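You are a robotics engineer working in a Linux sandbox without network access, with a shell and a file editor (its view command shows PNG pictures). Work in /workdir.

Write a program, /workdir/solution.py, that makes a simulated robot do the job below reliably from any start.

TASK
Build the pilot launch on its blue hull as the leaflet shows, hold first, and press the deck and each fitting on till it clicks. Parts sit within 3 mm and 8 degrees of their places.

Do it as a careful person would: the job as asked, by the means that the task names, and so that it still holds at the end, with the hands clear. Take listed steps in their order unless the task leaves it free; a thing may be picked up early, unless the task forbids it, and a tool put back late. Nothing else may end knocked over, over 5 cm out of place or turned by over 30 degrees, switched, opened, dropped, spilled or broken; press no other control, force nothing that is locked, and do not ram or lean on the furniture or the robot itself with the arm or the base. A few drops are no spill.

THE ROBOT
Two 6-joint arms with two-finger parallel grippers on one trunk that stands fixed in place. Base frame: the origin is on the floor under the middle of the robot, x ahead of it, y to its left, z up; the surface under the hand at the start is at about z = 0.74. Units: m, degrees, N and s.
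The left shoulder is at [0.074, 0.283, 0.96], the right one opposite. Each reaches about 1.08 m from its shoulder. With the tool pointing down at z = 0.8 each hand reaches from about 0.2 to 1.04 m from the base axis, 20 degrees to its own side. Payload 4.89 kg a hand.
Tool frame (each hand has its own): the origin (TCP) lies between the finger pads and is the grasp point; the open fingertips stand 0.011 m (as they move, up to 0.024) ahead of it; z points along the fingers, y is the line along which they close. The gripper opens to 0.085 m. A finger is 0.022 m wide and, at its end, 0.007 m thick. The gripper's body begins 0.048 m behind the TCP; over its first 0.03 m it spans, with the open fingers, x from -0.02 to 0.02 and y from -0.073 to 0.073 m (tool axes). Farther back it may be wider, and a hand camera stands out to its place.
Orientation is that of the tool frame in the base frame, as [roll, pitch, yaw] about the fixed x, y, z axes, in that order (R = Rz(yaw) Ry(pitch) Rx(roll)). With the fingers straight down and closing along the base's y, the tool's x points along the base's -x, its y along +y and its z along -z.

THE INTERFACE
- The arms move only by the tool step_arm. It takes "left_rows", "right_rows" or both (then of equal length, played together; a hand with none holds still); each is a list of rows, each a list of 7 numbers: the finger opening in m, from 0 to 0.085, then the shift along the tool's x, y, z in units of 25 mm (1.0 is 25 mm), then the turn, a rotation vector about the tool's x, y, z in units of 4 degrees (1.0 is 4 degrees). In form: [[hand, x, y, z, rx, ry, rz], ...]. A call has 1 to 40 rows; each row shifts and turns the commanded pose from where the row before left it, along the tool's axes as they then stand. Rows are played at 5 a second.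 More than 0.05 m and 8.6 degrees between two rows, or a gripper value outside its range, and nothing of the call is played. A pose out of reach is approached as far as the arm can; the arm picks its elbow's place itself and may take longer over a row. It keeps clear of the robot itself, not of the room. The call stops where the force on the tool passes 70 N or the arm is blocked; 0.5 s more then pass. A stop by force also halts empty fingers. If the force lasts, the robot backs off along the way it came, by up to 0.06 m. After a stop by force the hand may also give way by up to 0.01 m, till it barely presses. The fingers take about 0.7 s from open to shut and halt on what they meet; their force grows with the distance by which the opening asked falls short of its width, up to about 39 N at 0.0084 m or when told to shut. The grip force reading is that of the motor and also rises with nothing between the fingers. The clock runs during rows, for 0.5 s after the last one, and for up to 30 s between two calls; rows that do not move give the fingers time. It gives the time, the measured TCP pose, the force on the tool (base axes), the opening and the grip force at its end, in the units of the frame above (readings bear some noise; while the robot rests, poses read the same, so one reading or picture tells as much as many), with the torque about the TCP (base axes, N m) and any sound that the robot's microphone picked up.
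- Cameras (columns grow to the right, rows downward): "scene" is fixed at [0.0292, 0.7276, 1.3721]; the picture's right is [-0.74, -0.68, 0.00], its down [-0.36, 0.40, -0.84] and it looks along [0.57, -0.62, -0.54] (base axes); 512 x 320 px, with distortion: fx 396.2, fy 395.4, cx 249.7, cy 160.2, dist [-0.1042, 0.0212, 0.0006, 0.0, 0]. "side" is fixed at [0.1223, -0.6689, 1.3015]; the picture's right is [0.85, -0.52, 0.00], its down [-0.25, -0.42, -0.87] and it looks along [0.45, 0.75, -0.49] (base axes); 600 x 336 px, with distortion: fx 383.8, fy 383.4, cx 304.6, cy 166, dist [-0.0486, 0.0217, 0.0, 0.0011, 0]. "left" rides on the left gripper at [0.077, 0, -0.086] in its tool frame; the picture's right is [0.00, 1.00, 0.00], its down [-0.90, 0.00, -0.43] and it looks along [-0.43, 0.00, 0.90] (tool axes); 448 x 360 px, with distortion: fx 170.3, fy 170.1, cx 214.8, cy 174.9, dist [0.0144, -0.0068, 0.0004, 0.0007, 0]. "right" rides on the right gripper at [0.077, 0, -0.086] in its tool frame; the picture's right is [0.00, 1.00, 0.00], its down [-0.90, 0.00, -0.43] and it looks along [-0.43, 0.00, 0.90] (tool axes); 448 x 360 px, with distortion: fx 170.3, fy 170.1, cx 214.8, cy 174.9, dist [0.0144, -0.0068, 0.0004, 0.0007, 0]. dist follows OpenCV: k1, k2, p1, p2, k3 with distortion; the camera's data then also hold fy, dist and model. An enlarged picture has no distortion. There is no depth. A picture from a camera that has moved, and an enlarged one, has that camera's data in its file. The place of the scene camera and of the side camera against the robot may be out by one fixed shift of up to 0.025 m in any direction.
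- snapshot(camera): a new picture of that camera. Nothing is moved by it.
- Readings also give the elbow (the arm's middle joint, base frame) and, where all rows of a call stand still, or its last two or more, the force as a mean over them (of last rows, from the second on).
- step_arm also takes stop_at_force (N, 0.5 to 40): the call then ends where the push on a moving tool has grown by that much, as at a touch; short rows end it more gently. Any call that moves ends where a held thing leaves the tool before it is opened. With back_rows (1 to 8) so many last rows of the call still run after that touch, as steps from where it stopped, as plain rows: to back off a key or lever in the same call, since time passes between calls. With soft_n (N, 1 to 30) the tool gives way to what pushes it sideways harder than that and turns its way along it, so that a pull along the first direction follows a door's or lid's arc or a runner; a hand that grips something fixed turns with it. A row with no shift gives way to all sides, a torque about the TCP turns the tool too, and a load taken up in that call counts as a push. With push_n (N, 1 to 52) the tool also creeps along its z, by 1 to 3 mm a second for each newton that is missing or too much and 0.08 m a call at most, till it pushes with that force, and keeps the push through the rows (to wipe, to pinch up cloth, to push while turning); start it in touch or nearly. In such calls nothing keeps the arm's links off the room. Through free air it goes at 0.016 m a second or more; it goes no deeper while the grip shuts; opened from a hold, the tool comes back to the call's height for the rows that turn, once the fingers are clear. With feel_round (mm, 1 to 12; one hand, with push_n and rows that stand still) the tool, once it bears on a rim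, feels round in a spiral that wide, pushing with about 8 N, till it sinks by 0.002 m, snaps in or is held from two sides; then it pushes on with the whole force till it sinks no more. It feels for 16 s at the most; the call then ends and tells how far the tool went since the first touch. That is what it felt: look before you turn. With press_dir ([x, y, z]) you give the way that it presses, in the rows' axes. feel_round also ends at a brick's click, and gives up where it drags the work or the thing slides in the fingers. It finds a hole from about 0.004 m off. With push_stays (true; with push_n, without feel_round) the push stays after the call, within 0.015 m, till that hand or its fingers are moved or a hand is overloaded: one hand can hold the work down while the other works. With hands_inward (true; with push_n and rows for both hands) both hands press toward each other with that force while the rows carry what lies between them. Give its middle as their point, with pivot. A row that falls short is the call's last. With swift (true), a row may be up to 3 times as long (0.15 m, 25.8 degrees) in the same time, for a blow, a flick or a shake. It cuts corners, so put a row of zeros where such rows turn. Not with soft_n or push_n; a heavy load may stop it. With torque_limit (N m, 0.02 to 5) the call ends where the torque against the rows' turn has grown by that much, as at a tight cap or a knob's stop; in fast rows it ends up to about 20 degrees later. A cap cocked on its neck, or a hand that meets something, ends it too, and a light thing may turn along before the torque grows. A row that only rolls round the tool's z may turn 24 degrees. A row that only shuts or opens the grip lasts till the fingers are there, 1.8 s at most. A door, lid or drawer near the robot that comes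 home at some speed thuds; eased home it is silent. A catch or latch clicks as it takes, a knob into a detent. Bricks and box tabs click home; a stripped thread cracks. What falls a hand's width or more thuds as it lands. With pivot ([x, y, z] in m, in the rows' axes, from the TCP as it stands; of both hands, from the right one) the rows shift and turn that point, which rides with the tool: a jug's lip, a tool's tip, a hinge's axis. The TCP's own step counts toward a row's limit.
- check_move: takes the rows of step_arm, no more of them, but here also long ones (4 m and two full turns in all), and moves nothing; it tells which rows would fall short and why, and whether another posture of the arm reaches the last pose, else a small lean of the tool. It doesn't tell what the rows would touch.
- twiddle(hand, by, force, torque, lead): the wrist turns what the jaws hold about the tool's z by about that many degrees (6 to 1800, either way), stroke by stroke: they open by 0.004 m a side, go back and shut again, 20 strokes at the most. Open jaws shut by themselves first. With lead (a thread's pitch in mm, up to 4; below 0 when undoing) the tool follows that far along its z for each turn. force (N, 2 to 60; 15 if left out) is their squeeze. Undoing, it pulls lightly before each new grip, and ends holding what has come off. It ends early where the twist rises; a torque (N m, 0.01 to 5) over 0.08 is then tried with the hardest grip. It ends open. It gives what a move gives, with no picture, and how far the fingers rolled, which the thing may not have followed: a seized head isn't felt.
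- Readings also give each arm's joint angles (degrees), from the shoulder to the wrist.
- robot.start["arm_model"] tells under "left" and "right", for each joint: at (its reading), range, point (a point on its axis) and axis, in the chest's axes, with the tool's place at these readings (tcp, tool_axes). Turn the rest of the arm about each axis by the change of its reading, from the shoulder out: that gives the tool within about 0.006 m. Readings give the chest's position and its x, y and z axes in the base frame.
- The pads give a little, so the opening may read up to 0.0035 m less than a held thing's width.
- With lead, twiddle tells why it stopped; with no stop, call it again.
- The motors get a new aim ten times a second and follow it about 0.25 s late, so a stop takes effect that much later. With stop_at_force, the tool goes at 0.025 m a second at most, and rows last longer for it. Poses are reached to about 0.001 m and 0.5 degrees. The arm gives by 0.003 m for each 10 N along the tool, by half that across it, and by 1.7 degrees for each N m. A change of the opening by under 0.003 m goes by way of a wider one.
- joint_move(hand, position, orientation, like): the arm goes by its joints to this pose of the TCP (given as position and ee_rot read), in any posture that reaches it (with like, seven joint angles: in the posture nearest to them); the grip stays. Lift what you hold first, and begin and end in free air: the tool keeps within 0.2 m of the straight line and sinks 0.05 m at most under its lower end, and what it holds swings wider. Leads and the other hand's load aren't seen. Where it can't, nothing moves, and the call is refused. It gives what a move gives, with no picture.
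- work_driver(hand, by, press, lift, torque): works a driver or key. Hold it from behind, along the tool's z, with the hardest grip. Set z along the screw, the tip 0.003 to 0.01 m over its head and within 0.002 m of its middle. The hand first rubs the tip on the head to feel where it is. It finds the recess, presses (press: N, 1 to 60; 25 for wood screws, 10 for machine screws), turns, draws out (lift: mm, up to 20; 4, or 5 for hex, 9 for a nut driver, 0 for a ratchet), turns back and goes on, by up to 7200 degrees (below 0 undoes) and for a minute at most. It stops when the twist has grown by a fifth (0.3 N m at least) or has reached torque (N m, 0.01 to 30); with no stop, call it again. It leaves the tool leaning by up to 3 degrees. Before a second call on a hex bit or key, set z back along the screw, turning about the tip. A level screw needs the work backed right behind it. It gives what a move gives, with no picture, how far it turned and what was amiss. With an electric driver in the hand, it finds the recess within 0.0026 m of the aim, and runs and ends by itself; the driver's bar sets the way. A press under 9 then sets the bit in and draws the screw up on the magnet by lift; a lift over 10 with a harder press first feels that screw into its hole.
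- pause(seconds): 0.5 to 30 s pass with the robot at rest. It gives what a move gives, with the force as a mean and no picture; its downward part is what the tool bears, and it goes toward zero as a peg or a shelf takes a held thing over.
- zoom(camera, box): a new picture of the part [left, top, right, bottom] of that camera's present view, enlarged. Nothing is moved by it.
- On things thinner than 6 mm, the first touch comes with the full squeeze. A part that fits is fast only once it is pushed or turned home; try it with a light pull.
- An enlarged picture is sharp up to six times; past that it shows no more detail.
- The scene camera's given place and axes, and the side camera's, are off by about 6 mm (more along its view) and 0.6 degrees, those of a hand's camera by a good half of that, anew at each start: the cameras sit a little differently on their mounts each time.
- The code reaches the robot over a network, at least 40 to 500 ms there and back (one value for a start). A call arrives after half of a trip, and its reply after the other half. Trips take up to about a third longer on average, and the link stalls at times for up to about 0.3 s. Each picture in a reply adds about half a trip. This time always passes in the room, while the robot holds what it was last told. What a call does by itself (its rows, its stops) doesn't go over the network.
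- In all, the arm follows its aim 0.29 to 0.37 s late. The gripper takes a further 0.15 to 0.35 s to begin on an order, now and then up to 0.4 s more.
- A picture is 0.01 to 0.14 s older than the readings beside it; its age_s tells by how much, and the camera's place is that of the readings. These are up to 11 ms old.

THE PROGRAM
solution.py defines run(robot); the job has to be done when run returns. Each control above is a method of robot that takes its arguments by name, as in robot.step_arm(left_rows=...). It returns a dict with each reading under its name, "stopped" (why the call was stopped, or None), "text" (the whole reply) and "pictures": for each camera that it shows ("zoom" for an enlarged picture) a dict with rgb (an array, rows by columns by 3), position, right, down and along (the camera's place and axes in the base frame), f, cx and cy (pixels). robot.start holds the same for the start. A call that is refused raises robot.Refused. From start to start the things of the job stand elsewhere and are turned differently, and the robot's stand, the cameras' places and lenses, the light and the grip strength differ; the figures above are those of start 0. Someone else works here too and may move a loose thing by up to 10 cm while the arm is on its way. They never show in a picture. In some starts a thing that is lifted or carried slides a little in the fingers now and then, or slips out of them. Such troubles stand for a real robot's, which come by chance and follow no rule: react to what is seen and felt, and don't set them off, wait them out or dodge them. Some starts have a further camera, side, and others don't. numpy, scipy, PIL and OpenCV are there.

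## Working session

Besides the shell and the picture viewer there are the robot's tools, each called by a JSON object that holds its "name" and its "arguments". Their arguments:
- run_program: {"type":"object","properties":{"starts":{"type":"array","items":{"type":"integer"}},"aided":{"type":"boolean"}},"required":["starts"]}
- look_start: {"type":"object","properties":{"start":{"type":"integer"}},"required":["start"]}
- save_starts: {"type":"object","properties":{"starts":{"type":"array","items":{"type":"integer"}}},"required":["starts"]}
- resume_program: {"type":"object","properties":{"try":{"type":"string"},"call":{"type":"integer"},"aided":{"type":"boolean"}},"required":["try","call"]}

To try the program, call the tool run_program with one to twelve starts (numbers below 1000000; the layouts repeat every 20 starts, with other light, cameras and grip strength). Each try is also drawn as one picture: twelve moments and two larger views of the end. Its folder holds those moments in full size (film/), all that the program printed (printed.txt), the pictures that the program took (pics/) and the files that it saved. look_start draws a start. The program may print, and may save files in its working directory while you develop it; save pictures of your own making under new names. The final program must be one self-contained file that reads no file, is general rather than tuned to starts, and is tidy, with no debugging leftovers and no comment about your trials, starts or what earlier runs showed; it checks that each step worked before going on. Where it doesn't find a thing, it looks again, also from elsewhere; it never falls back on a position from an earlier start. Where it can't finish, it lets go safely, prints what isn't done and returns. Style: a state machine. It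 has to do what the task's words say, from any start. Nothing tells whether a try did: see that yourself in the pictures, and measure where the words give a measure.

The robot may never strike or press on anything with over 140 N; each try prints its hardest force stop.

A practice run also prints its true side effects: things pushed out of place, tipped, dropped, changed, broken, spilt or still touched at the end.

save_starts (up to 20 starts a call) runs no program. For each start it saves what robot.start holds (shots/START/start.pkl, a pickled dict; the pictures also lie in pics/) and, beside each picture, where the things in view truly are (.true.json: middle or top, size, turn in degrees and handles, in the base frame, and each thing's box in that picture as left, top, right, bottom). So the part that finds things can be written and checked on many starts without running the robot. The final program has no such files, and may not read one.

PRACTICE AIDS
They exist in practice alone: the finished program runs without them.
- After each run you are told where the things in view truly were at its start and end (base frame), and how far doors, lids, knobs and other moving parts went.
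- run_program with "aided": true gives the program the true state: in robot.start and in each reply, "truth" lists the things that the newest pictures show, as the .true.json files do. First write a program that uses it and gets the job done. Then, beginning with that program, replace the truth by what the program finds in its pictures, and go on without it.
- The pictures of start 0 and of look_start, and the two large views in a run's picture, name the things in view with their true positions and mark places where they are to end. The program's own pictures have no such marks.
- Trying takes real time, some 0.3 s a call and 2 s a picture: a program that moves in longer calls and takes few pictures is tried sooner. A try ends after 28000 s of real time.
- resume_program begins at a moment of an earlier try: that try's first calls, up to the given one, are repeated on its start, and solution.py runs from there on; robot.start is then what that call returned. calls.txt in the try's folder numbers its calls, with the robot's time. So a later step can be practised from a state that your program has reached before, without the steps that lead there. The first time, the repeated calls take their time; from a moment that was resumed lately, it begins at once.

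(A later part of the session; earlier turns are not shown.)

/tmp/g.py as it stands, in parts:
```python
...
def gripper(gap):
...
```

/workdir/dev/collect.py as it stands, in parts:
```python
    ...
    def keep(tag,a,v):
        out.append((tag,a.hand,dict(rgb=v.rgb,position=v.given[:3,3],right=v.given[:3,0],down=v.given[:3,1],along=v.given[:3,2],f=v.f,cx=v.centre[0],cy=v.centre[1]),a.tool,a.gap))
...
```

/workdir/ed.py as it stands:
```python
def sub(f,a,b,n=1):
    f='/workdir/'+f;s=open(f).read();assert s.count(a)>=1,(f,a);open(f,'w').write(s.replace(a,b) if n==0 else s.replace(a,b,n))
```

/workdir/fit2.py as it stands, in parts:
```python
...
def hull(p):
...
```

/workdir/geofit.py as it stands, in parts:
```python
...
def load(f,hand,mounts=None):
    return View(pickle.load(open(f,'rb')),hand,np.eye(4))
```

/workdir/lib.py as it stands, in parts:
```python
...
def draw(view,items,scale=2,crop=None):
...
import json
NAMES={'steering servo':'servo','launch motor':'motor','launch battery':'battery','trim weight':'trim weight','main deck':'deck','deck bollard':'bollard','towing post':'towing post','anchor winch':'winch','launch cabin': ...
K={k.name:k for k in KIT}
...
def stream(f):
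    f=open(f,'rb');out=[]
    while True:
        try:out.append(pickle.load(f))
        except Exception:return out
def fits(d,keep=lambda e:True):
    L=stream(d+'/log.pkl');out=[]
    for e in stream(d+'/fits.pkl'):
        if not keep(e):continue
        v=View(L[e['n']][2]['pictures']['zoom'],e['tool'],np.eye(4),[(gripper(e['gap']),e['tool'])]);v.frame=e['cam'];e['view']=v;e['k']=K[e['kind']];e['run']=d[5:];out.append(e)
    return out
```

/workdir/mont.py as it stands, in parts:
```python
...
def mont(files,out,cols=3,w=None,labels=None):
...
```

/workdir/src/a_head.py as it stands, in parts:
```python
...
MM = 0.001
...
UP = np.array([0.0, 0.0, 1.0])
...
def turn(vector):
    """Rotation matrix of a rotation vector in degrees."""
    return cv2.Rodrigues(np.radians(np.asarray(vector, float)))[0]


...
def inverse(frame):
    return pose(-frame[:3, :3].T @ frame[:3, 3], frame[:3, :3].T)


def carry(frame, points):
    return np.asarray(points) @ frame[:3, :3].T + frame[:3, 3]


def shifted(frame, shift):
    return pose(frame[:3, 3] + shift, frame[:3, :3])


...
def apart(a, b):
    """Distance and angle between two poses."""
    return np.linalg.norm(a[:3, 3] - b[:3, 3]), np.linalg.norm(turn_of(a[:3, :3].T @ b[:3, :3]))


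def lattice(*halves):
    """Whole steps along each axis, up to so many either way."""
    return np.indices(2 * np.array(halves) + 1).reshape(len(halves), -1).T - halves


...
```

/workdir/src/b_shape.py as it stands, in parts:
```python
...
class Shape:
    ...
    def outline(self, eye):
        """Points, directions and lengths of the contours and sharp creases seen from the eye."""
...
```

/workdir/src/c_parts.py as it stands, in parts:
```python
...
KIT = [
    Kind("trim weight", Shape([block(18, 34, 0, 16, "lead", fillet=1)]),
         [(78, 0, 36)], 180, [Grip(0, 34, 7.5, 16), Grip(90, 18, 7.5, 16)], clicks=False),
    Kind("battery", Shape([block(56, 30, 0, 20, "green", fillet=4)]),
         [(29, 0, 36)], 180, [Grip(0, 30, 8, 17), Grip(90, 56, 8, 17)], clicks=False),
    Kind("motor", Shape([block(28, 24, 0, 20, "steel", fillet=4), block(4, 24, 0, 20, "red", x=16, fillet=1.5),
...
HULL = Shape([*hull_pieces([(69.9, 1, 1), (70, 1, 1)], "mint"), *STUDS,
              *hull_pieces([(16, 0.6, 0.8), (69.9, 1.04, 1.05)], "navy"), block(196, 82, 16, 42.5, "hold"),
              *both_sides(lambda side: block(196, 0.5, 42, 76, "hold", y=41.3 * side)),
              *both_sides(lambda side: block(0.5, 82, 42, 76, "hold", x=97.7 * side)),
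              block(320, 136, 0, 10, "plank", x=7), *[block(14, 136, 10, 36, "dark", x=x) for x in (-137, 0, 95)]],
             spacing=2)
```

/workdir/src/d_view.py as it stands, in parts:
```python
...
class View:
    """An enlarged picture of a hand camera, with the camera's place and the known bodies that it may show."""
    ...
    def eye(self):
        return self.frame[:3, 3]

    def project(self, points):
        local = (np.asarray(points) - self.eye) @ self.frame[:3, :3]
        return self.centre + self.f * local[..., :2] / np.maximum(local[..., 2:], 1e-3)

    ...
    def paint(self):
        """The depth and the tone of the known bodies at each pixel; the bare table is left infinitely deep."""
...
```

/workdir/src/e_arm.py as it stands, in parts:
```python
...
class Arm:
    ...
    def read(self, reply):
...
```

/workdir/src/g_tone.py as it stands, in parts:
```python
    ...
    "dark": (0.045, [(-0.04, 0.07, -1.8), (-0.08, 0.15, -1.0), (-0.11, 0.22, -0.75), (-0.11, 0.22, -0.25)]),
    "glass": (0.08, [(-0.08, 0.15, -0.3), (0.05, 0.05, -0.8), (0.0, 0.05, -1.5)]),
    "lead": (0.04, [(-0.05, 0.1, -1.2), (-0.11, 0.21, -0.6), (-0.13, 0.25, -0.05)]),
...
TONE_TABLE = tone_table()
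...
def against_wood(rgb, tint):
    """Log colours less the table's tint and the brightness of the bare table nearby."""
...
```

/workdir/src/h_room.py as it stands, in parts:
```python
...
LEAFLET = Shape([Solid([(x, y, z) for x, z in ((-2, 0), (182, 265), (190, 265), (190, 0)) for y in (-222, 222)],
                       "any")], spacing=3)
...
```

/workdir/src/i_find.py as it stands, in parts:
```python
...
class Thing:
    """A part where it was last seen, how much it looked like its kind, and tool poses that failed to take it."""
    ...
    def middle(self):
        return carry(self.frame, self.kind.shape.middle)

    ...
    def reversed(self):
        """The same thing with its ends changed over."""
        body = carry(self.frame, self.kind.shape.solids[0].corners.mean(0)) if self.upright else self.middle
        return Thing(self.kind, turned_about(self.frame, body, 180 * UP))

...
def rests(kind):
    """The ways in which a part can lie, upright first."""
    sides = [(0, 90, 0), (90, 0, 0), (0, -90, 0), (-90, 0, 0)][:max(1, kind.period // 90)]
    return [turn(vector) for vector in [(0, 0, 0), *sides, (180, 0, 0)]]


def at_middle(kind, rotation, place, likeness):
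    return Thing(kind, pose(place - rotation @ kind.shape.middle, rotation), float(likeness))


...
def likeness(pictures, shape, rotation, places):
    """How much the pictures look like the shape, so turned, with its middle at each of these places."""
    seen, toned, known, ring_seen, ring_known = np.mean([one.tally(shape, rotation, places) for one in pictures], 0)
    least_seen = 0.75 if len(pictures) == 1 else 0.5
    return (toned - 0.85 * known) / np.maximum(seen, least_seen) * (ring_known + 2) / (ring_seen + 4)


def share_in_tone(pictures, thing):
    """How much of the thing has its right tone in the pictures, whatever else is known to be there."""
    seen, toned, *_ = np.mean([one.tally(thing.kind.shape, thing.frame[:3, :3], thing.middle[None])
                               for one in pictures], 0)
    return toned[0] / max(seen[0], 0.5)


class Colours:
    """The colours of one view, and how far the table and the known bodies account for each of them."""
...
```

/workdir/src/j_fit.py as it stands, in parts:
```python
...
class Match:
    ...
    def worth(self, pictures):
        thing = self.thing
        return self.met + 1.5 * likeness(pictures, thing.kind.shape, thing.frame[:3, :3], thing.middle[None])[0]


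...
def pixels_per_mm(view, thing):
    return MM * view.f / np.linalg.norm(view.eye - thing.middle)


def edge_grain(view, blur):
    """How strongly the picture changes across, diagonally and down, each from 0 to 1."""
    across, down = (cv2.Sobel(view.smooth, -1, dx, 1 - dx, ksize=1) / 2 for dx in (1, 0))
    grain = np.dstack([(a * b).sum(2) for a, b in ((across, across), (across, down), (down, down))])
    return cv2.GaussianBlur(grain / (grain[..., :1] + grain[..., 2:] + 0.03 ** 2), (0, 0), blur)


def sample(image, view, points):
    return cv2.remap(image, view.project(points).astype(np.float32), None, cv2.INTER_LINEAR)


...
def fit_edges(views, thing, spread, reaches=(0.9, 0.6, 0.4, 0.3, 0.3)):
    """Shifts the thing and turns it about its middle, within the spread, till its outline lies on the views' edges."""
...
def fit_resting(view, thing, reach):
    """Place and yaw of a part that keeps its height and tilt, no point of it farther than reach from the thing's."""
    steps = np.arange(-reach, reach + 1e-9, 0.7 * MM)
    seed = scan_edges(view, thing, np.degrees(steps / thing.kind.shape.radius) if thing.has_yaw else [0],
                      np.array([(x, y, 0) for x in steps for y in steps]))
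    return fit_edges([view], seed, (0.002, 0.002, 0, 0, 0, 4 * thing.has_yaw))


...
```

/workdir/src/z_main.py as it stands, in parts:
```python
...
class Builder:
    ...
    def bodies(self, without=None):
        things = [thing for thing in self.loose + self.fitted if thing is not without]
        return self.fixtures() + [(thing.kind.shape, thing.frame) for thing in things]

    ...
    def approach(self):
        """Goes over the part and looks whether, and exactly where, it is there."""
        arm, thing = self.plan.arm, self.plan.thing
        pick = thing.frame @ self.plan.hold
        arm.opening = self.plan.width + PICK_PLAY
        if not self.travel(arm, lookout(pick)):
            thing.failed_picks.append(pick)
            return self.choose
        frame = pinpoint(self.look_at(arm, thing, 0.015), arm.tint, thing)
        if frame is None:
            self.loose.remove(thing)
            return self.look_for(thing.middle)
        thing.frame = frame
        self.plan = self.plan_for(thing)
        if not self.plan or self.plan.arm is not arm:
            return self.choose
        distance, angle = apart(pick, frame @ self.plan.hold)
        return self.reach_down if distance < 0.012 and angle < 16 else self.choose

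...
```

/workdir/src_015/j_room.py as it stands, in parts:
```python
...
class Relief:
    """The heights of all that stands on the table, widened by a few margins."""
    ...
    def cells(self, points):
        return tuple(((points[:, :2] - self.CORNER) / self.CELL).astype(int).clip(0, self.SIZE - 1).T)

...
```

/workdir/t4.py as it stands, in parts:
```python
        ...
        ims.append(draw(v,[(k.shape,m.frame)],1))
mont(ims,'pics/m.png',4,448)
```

```bash
cd /workdir && python3 - <<'E'
s=open('lib.py').read();s=s[:s.index('def fits(')]
s+='''SH={k.name:k.shape for k in KIT};SH['HULL']=HULL;SH['LEAFLET']=LEAFLET
def fits(d,keep=lambda e:True):
    E=[e for e in stream(d+'/fits.pkl') if keep(e)]
    if not E:return []
    L=stream(d+'/log.pkl')
    for e in E:
        vs=[]
        for r in e['views']:
            v=View(L[r['n']][2]['pictures']['zoom'],r['tool'],np.eye(4),[(gripper(r['gap']),r['tool'])]+[(SH[n],f) for n,f in r['bodies']]);v.frame=r['cam'];v.n=r['n'];v.tint=r['tint'];vs.append(v)
        e['views']=vs;e['view']=vs[0] if vs else None;e['k']=K[e['kind']];e['run']=d[5:];e['tint']=vs[0].tint if vs else None
    return E
'''
open('lib.py','w').write(s)
E
cat mont.py; cat > t22.py <<'E'
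from lib import *
ims=[]
for d in sorted(glob.glob('runs/018_start*')):
    E=fits(d,lambda e:e['fn']=='pinpoint' and K[e['kind']].period==360 and e['out'])
    row=[]
    for e in E:
        v=e['view'];c=Colours(v,e['tint']);t=Thing(e['k'],e['out'][0]);a=fit_resting(v,t,.001);b=fit_resting(v,t.reversed(),.002)
        la,lb=[(m.worth([c])-m.met)/1.5 for m in(a,b)]
        row.append('%s met %+.2f like %+.2f%s'%(e['kind'][:4],a.met-b.met,la-lb,' flip' if apart(e['frame'],t.frame)[1]>90 else ''))
        if e['kind']=='wheelhouse':
            im=draw(v,[(t.kind.shape,t.frame)],1);cv2.putText(im,d[-2:],(5,25),0,.8,(0,0,255),2);ims.append(cv2.resize(im,None,fx=.8,fy=.8))
    print(d[-2:],' | '.join(row))
while len(ims)%4:ims.append(ims[0]*0)
cv2.imwrite('pics/m.png',np.vstack([np.hstack(ims[k:k+4]) for k in range(0,len(ims),4)]))
E
python3 t22.py
```

```text
import sys,cv2,numpy as np
def mont(files,out,cols=3,w=None,labels=None):
    ims=[cv2.imread(f) if isinstance(f,str) else f for f in files]
    if w: ims=[cv2.resize(i,(w,int(i.shape[0]*w/i.shape[1])),interpolation=cv2.INTER_CUBIC if w>i.shape[1] else cv2.INTER_AREA) for i in ims]
    H=max(i.shape[0] for i in ims);W=max(i.shape[1] for i in ims)
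    rows=(len(ims)+cols-1)//cols
    M=np.zeros((rows*H,cols*W,3),np.uint8)
    for k,i in enumerate(ims):
        i=i.copy()
        if labels: cv2.putText(i,str(labels[k]),(3,14),0,0.5,(0,255,255),1)
        M[k//cols*H:k//cols*H+i.shape[0],k%cols*W:k%cols*W+i.shape[1]]=i
    cv2.imwrite(out,M)
if __name__=='__main__':
    mont(sys.argv[4:],sys.argv[1],int(sys.argv[2]),int(sys.argv[3]) or None,labels=[f.split('/')[-1] for f in sys.argv[4:]])
21 moto met +0.13 like +0.25 | deck met +0.31 like +0.27 | cabi met +0.32 like +0.18 | whee met -0.04 like +0.04 | whee met +0.04 like +0.06 | roof met +0.23 like +0.02
22 moto met +0.15 like +0.29 | deck met +0.41 like +0.31 | cabi met +0.30 like +0.15 | whee met +0.04 like -0.02 | roof met +0.32 like +0.06
23 moto met +0.11 like +0.28 | moto met +0.09 like +0.25 | deck met +0.31 like +0.26 | cabi met +0.34 like +0.24 | whee met -0.02 like +0.01 | whee met +0.01 like +0.05 | roof met +0.28 like +0.06
24 moto met +0.13 like +0.22 | deck met +0.34 like +0.25 | cabi met +0.35 like +0.11 | whee met +0.01 like -0.00 | roof met +0.21 like +0.05 flip | roof met +0.06 like +0.15
25 moto met +0.16 like +0.32 | deck met +0.30 like +0.23 | cabi met +0.35 like +0.16 | whee met +0.03 like -0.02 | roof met +0.09 like +0.16
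26 
27 moto met +0.09 like +0.25 | deck met +0.36 like +0.09 | cabi met +0.34 like +0.26 | whee met -0.00 like +0.02 | roof met +0.19 like +0.22
28 moto met +0.13 like +0.23 | deck met +0.39 like +0.12 | cabi met +0.35 like +0.20 | whee met +0.09 like +0.06 | roof met +0.09 like +0.13
29 moto met +0.09 like +0.22 | deck met +0.28 like +0.27 | cabi met +0.29 like +0.20 | whee met +0.10 like +0.05 | roof met +0.06 like +0.12
30 moto met +0.06 like +0.23 | deck met +0.32 like +0.30 | cabi met +0.31 like +0.14 | whee met -0.04 like +0.03 | whee met +0.10 like +0.02 | roof met +0.02 like +0.15
31 moto met +0.13 like +0.29 | deck met +0.33 like +0.21 | cabi met +0.37 like +0.19 | whee met +0.08 like +0.06 flip | roof met +0.08 like +0.21
32 moto met +0.05 like +0.26 | deck met +0.32 like +0.23 | cabi met +0.34 like +0.24 | whee met +0.00 like +0.05 | whee met +0.11 like +0.03 | roof met +0.22 like +0.07
```

View /workdir/pics/m.png

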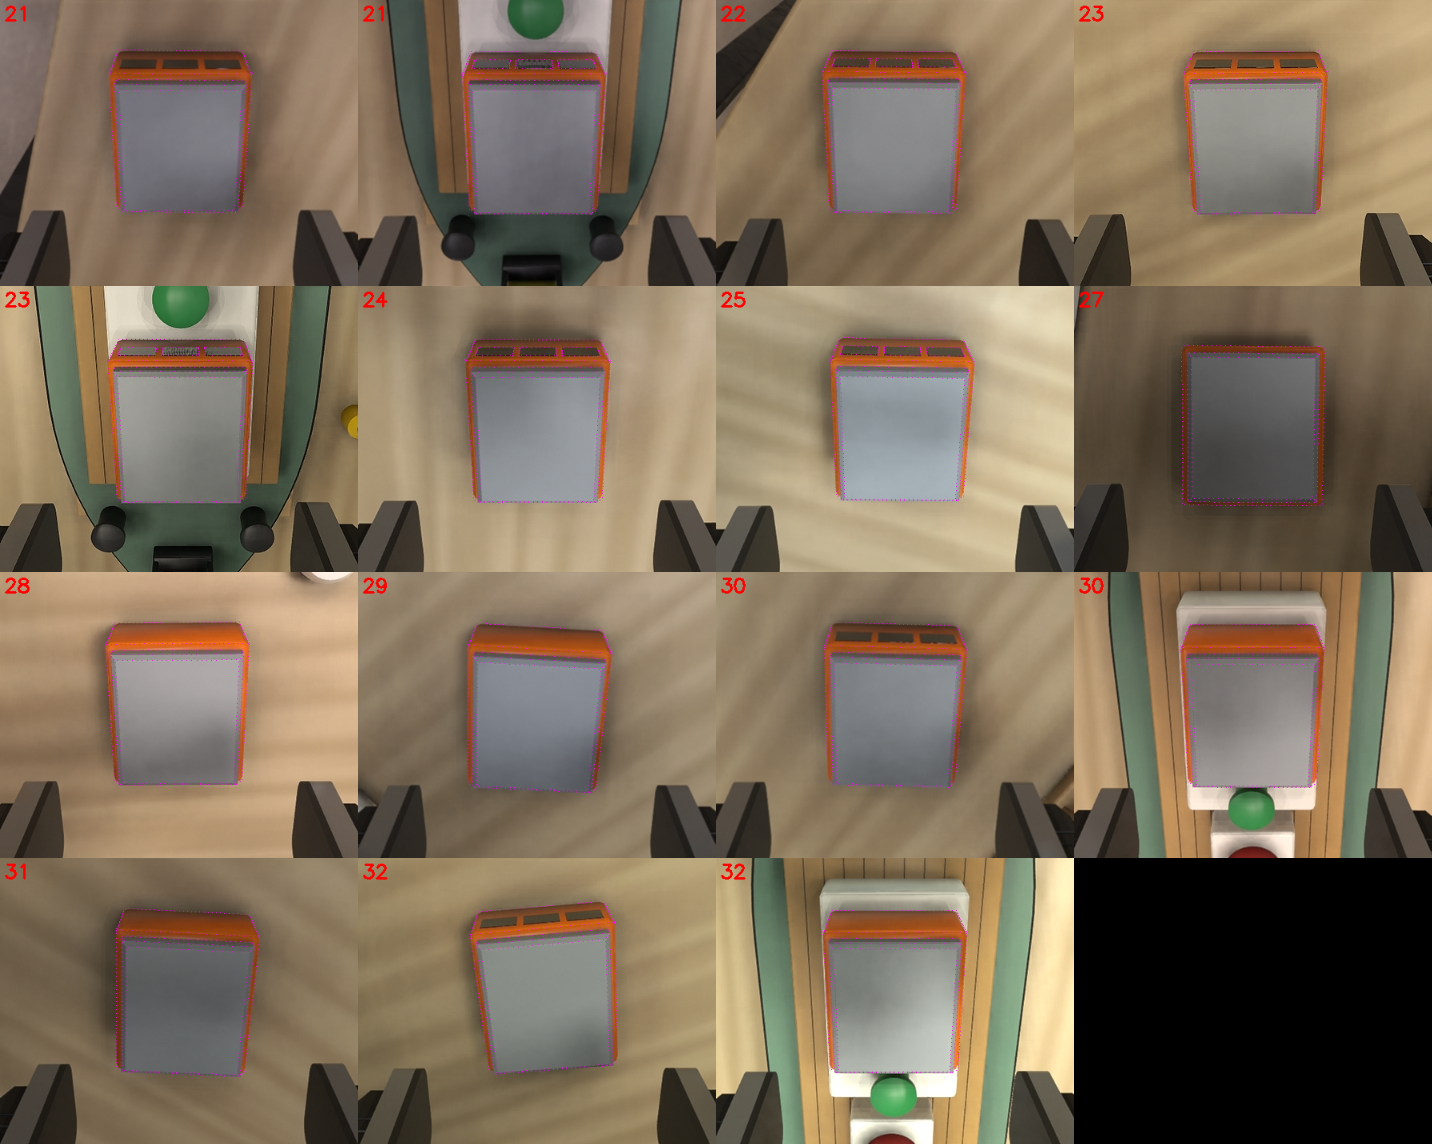

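```bash
cd /workdir && cat > t23.py <<'E'
from lib import *
import pickle
D=[]
for d in sorted(glob.glob('runs/018_start*')):
    E=fits(d,lambda e:e['fn']=='pinpoint' and K[e['kind']].period==360 and e['out'])
    seen=set()
    for e in E:
        wrong=e['kind']=='wheelhouse' and d[-2:] in('21','23','30','32') and 'wheelhouse' not in seen;seen.add(e['kind'])
        t=Thing(e['k'],e['out'][0]);t=t.reversed() if wrong else t
        v=e['view'];D.append((d[-2:],e['kind'],t.frame,dict(rgb=v.rgb,f=v.f,cx=v.centre[0],cy=v.centre[1]),v.tool,v.frame,[(n,f) for s,f in v.bodies[1:] for n in SH if SH[n] is s],e['tint']))
        if e['kind']=='wheelhouse':
            p=carry(t.frame,np.array([(26.2,y+a,z) for y in(-14,0,14) for a in(-3,0,3) for z in(16,18,20)])*MM)
            if (v.eye-p[0])@t.frame[:3,0]>0:
                c=against_wood(v.rgb,e['tint']);px=v.project(p).round().astype(int);x=c[px[:,1],px[:,0]];print(d[-2:],np.median(x,0).round(2),x.std(0).round(2))
pickle.dump(D,open('ends.pkl','wb'))
E
python3 t23.py
```

```text
21 [ 0.01 -0.02 -0.63] [0.02 0.01 0.04]
21 [-0.11  0.16 -0.35] [0.01 0.01 0.09]
22 [ 0.02 -0.02 -0.56] [0.01 0.01 0.04]
23 [ 0.01 -0.02 -0.56] [0.01 0.01 0.05]
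23 [-0.1   0.17 -0.26] [0.01 0.   0.08]
24 [ 0.02 -0.03 -0.65] [0.01 0.01 0.06]
25 [ 0.01 -0.03 -0.64] [0.01 0.01 0.05]
30 [-0.01  0.   -0.61] [0.01 0.01 0.02]
32 [ 0.   -0.01 -0.54] [0.01 0.01 0.03]
```

```bash
cd /workdir && python3 - <<'E'
from ed import sub
sub('src/g_tone.py','''"glass": (0.08, [(-0.08, 0.15, -0.3), (0.05, 0.05, -0.8), (0.0, 0.05, -1.5)]),''','''"glass": (0.07, [(-0.1, 0.17, -0.3), (0.01, -0.02, -0.55), (0.05, 0.05, -0.8), (0.0, 0.05, -1.5)]),''')
E
cat > t24.py <<'E'
from lib import *
R={}
for s,k,f,pic,tool,cam,bodies,tint in pickle.load(open('ends.pkl','rb')):
    v=View(pic,tool,np.eye(4),[(gripper(.06),tool)]+[(SH[n],x) for n,x in bodies]);v.frame=cam;c=Colours(v,tint);t=Thing(K[k],f)
    a=fit_resting(v,t,.002);b=fit_resting(v,t.reversed(),.002)
    like=lambda m:likeness([c],m.thing.kind.shape,m.thing.frame[:3,:3],m.thing.middle[None])[0]
    R.setdefault(k,[]).append((a.met-b.met,like(a)-like(b),share_in_tone([c],a.thing)-share_in_tone([c],b.thing)))
np.set_printoptions(precision=2)
for k,r in R.items():
    r=np.array(r);print(k);print(' met',r[:,0]);print(' like',r[:,1]);print(' tone',r[:,2])
E
python3 t24.py
```

```text
motor
 met [0.13 0.15 0.11 0.09 0.13 0.15 0.11 0.13 0.09 0.06 0.19 0.05]
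 like [0.25 0.28 0.28 0.25 0.22 0.32 0.24 0.24 0.22 0.23 0.28 0.26]
 tone [0.25 0.3  0.29 0.25 0.23 0.33 0.27 0.27 0.2  0.21 0.29 0.26]
deck
 met [0.3  0.41 0.31 0.34 0.3  0.36 0.37 0.28 0.32 0.33 0.33]
 like [0.26 0.28 0.24 0.21 0.21 0.08 0.13 0.25 0.31 0.2  0.21]
 tone [0.32 0.36 0.33 0.33 0.36 0.24 0.28 0.33 0.38 0.39 0.34]
cabin
 met [0.32 0.3  0.34 0.35 0.35 0.34 0.35 0.29 0.31 0.37 0.33]
 like [0.18 0.15 0.24 0.11 0.16 0.26 0.2  0.2  0.14 0.19 0.24]
 tone [0.23 0.19 0.28 0.15 0.18 0.26 0.23 0.23 0.18 0.22 0.29]
wheelhouse
 met [ 0.04  0.03  0.04  0.02  0.02  0.01  0.03 -0.    0.09  0.1   0.03  0.1   0.08 -0.    0.11]
 like [-0.03  0.05 -0.01 -0.01  0.04 -0.   -0.01  0.02  0.06  0.05 -0.02  0.02  0.06 -0.04  0.03]
 tone [-0.    0.04  0.02  0.03  0.08  0.03  0.01  0.03  0.06  0.05  0.01  0.08  0.05 -0.01  0.08]
roof
 met [ 0.15  0.31  0.28  0.21  0.05  0.09  0.12 -0.06 -0.02  0.03  0.06  0.22]
 like [0.03 0.06 0.06 0.05 0.15 0.16 0.2  0.13 0.11 0.14 0.21 0.07]
 tone [0.08 0.08 0.08 0.06 0.14 0.16 0.15 0.14 0.12 0.15 0.14 0.09]
```

```bash
cd /workdir && cat > t25.py <<'E'
from lib import *
d='runs/018_start26';E=fits(d,lambda e:e['fn']=='locate');S=stream(d+'/states.pkl')[-1];hull=S['hull'];print(hull[:3,3])
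ims=[]
for e in (E[0],E[-1]):
    print(e['frame'][:3,3],e['out'] and e['out'][0][:3,3])
    ims+=[draw(v,[(e['k'].shape,e['out'][0])] if e['out'] else [],1) for v in e['views']]
mont(ims,'pics/m.png',4,400)
E
python3 t25.py; grep -A3 "carry_over" runs/018_start26/events.txt | cut -c1-260
```

```text
[0.7601 0.145  0.7402]
[0.7601 0.067  0.7762] None
[0.7509 0.0562 0.795 ] [0.7524 0.057  0.7933]
144s #88 carry_over 
     #89 l 30 {} [759.9 68.3 861.1] F [0.2 -0.2 0.0] gap 0.0 stopped in row 30 (left hand): the held thing left the tool; the commanded pose is now the
152s #89 lose_part 
     #90 l 6 {} [759.9 68.6 901.8] F [0.0 -0.2 -0.0] gap 0.0
```

View /workdir/pics/m.png

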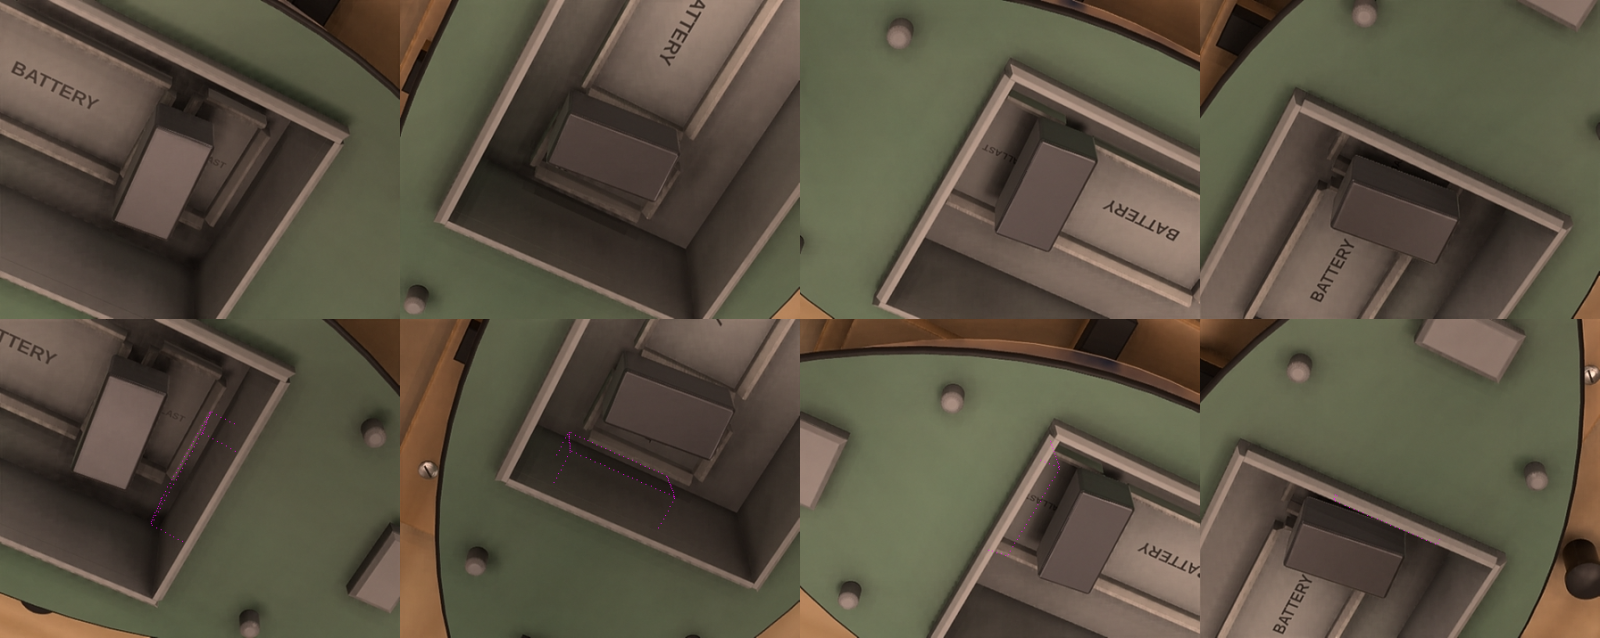

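```bash
cd /workdir && cat > t26.py <<'E'
from lib import *
import time
def edge_scores(view, grain, outline, shifts, most):
    points, normals, lengths = (part[::1 + len(part) // most] for part in outline)
    nx, ny = normals.T
    weights = np.column_stack([nx * nx, 2 * nx * ny, ny * ny]) * (lengths / lengths.sum())[:, None]
    return (sample(grain, view, points + shifts[:, None]) * weights).sum((1, 2))
def edge_seeds(views, guess, relief, blur=1.2):
    kind=guess.kind;shape=kind.shape
    grains=[edge_grain(v,blur*pixels_per_mm(v,guess)) for v in views]
    grains=[g-np.minimum(g[...,:1],g[...,2:])*np.float32((1,0,1))*ISO for g in grains]
    bare=[copy.copy(v) for v in views]
    for v in bare:v.bodies=[]
    places=guess.middle+3*MM*lattice(12,12,0);places[:,2]=relief.layers[0][relief.cells(places)]
    places=np.vstack([places+dz*MM*UP for dz in(-6,-3,0,3,6)]);out=[]
    for rest in rests(kind):
        height=-((shape.corners-shape.middle)@rest[2]).min();period=kind.period if abs(rest[2,2])>.9 else 360
        best=[]
        for yaw in np.arange(0,period or 1,12):
            t=at_middle(kind,turn([0,0,yaw])@rest,guess.middle,1);sh=places+height*UP-guess.middle
            sc=0
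            for v,g in zip(bare,grains):
                p,_,n,l=v.outline(shape,t.frame);sc=sc+edge_scores(v,g,(p,n,l),sh,50)/len(views)
            best.append((sc.max(),Thing(kind,shifted(t.frame,sh[sc.argmax()]))))
        out+=sorted(best,key=by_cost)[-2:]
    return out
if __name__=='__main__':
  d='runs/018_start26';E=fits(d,lambda e:e['fn']=='locate');hull=stream(d+'/states.pkl')[-1]['hull']
  for ISO in(0,1):
   for e in E:
    views=e['views'];relief=Relief(views[0].bodies[1:]);g=Thing(e['k'],e['frame']);t0=time.time();pics=[Colours(v,e['tint']) for v in views]
    seeds=edge_seeds(views,g,relief);print('guess',carry(inverse(hull),g.middle)*1e3,'%.1fs'%(time.time()-t0))
    R=[]
    for sc,t in seeds:
        m=fit_edges(views,t,(0.003,)*3+(10,)*3,(2,1.5,1.2,0.9,0.6,0.4,0.3,0.3));R.append((m.worth(pics),m,sc))
    for w,m,sc in sorted(R,key=by_cost)[::-1][:4]:print('   scan %.2f met %.2f worth %.2f'%(sc,m.met,w),(carry(inverse(hull),m.thing.middle)*1e3).round(),m.thing.frame[2,:3].round(2))
E
python3 t26.py
```

```text
guess [78.  0. 44.] 3.6s
   scan 0.27 met 0.72 worth 0.99 [67. -3. 50.] [0.02 0.01 1.  ]
   scan 0.27 met 0.72 worth 0.98 [67. -3. 50.] [ 0.02 -0.01 -1.  ]
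   scan 0.25 met 0.71 worth 0.97 [67. -3. 50.] [ 0.02 -0.01 -1.  ]
   scan 0.25 met 0.70 worth 0.96 [67. -3. 51.] [0.02 0.01 1.  ]
guess [-495.2977   48.1858    7.8099] 3.0s
   scan 0.18 met 0.24 worth 0.91 [-493.   45.    5.] [-0.06 -0.    1.  ]
   scan 0.17 met 0.24 worth 0.85 [-492.   44.    5.] [-0.99 -0.08  0.08]
   scan 0.18 met 0.23 worth 0.84 [-492.   44.    5.] [-0.99  0.09 -0.08]
   scan 0.18 met 0.24 worth 0.84 [-493.   45.    5.] [-0.06  0.   -1.  ]
guess [-486.725    62.8052   16.8099] 2.4s
   scan 0.19 met 0.23 worth 0.88 [-492.   45.    5.] [-0.03  0.06  1.  ]
   scan 0.18 met 0.25 worth 0.86 [-492.   44.    5.] [-1.    0.09 -0.04]
   scan 0.18 met 0.25 worth 0.84 [-492.   44.    5.] [-1.   -0.09  0.04]
   scan 0.18 met 0.23 worth 0.80 [-492.   45.    5.] [-0.03 -0.05 -1.  ]
guess [-42.6909  36.4804  59.8099] 1.9s
   scan 0.28 met 0.43 worth 0.60 [-25.   4.  46.] [-0.99 -0.11  0.04]
   scan 0.23 met 0.38 worth 0.55 [-37.   1.  36.] [ 0.01  1.   -0.06]
   scan 0.23 met 0.32 worth 0.47 [-35.   2.  33.] [0.04 0.99 0.1 ]
   scan 0.28 met 0.00 worth 0.13 [-28.   6.  31.] [-1.  0.  0.]
guess [96.8784 -8.514  54.8099] 2.0s
   scan 0.32 met 0.77 worth 1.03 [67. -3. 50.] [-0.02  0.02  1.  ]
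   scan 0.25 met 0.76 worth 1.03 [67. -3. 50.] [-0.02  0.02  1.  ]
   scan 0.32 met 0.76 worth 1.02 [67. -3. 50.] [-0.02 -0.02 -1.  ]
   scan 0.25 met 0.76 worth 1.02 [67. -3. 50.] [-0.02 -0.02 -1.  ]
guess [78.  0. 44.] 1.9s
   scan 0.18 met 0.72 worth 0.99 [67. -3. 50.] [0.02 0.01 1.  ]
   scan 0.16 met 0.72 worth 0.98 [67. -3. 50.] [0.02 0.01 1.  ]
   scan 0.18 met 0.72 worth 0.98 [67. -3. 50.] [ 0.02 -0.01 -1.  ]
   scan 0.15 met 0.71 worth 0.97 [67. -3. 50.] [ 0.02 -0.01 -1.  ]
guess [-495.2977   48.1858    7.8099] 1.8s
   scan 0.12 met 0.23 worth 0.91 [-496.   64.    4.] [-0.99 -0.09  0.05]
   scan 0.12 met 0.24 worth 0.91 [-492.   45.    5.] [-0.06 -0.07  1.  ]
   scan 0.12 met 0.24 worth 0.88 [-496.   64.    4.] [-0.99  0.09 -0.05]
   scan 0.12 met 0.20 worth 0.85 [-498.   60.    5.] [-0.03  0.    1.  ]
guess [-486.725    62.8052   16.8099] 3.3s
   scan 0.13 met 0.21 worth 0.89 [-496.   61.    6.] [-0.14 -0.05 -0.99]
   scan 0.12 met 0.24 worth 0.89 [-496.   63.    5.] [-0.99 -0.09  0.09]
   scan 0.13 met 0.21 worth 0.88 [-498.   59.    5.] [-0.1   0.06  0.99]
   scan 0.12 met 0.20 worth 0.85 [-497.   62.    4.] [-0.99 -0.05  0.1 ]
guess [-42.6909  36.4804  59.8099] 3.4s
   scan 0.09 met 0.44 worth 0.60 [-25.   0.  34.] [0.03 1.   0.07]
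   scan 0.09 met 0.44 worth 0.59 [-25.   0.  34.] [-0.03  1.   -0.07]
   scan 0.15 met 0.00 worth 0.00 [-31.   3.  30.] [ 0.  0. -1.]
   scan 0.12 met 0.00 worth 0.00 [-31.   3.  30.] [ 0.  0. -1.]
guess [96.8784 -8.514  54.8099] 1.9s
   scan 0.22 met 0.77 worth 1.03 [67. -3. 50.] [-0.02  0.02  1.  ]
   scan 0.16 met 0.76 worth 1.03 [67. -3. 50.] [-0.02  0.02  1.  ]
   scan 0.22 met 0.76 worth 1.02 [67. -3. 50.] [-0.02 -0.02 -1.  ]
   scan 0.16 met 0.76 worth 1.02 [67. -3. 50.] [-0.02 -0.02 -1.  ]
```

```bash
cd /workdir && cat > t24.py <<'E'
from lib import *
import time
R={}
for s,k,f,pic,tool,cam,bodies,tint in pickle.load(open('ends.pkl','rb')):
    v=View(pic,tool,np.eye(4),[(gripper(.06),tool)]+[(SH[n],x) for n,x in bodies]);v.frame=cam;c=Colours(v,tint);t=Thing(K[k],f)
    a=fit_resting(v,t,.002);b=fit_resting(v,t.reversed(),.002)
    T=[];t0=time.time()
    for m in(a,b):
        w=copy.copy(v);w.bodies=v.bodies+[(t.kind.shape,m.thing.frame)];T.append(w.paint()[1])
    diff=T[0]!=T[1];core=cv2.erode(np.uint8(diff),np.ones((3,3)))>0
    ev=(TONE_TABLE[T[0],c.numbers].astype(float)-TONE_TABLE[T[1],c.numbers])/255
    R.setdefault(k,[]).append((a.met-b.met,ev[diff].sum()/(diff.sum()+100),ev[core].sum()/(core.sum()+100),core.sum(),time.time()-t0))
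np.set_printoptions(precision=2)
for k,r in R.items():
    r=np.array(r);print(k);print(' met',r[:,0]);print(' all',r[:,1]);print(' core',r[:,2]);print(' n',r[:,3].astype(int),r[:,4].mean())
E
python3 t24.py
```

```text
motor
 met [0.13 0.15 0.11 0.09 0.13 0.15 0.11 0.13 0.09 0.06 0.19 0.05]
 all [0.46 0.57 0.52 0.5  0.43 0.61 0.54 0.52 0.5  0.48 0.54 0.5 ]
 core [0.46 0.59 0.56 0.5  0.44 0.63 0.56 0.53 0.5  0.47 0.55 0.5 ]
 n [6981 6799 7006 6867 6803 6856 6661 6800 6709 6684 6758 6773] 0.09930370251337688
deck
 met [0.3  0.41 0.31 0.34 0.3  0.36 0.37 0.28 0.32 0.33 0.33]
 all [0.66 0.62 0.71 0.68 0.69 0.63 0.64 0.66 0.65 0.68 0.68]
 core [0.68 0.67 0.73 0.7  0.71 0.67 0.65 0.68 0.67 0.7  0.71]
 n [12676 12354 12201 12449 12164 15663 13135 12278 13093 12140 12306] 0.16647622802040793
cabin
 met [0.32 0.3  0.34 0.35 0.35 0.34 0.35 0.29 0.31 0.37 0.33]
 all [0.69 0.59 0.57 0.53 0.64 0.65 0.69 0.64 0.61 0.57 0.64]
 core [0.71 0.62 0.59 0.55 0.66 0.69 0.72 0.65 0.64 0.57 0.65]
 n [13172 12930 13380 13064 12976 12680 12868 13053 12433 13026 13036] 0.13013172149658203
wheelhouse
 met [ 0.04  0.03  0.04  0.02  0.02  0.01  0.03 -0.    0.09  0.1   0.03  0.1   0.08 -0.    0.11]
 all [ 0.41  0.61  0.55  0.61  0.75  0.53  0.61 -0.02  0.85  0.86  0.54  0.5   0.88  0.58  0.28]
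 core [0.67 0.79 0.73 0.83 0.84 0.71 0.77 0.   0.86 0.87 0.74 0.56 0.88 0.78 0.28]
 n [1389 1313 1241 1202 1193 1324 1251    0 1238 1279 1396 1333 1239 1251 1309] 0.14480272928873697
roof
 met [ 0.15  0.31  0.28  0.21  0.05  0.09  0.12 -0.06 -0.02  0.03  0.06  0.22]
 all [0.53 0.59 0.58 0.57 0.53 0.51 0.56 0.52 0.54 0.52 0.53 0.61]
 core [0.58 0.66 0.66 0.62 0.67 0.63 0.68 0.64 0.69 0.63 0.66 0.66]
 n [4975 5307 5286 5004 5103 5048 5229 4939 4867 5058 5288 5141] 0.10476388533910115
```

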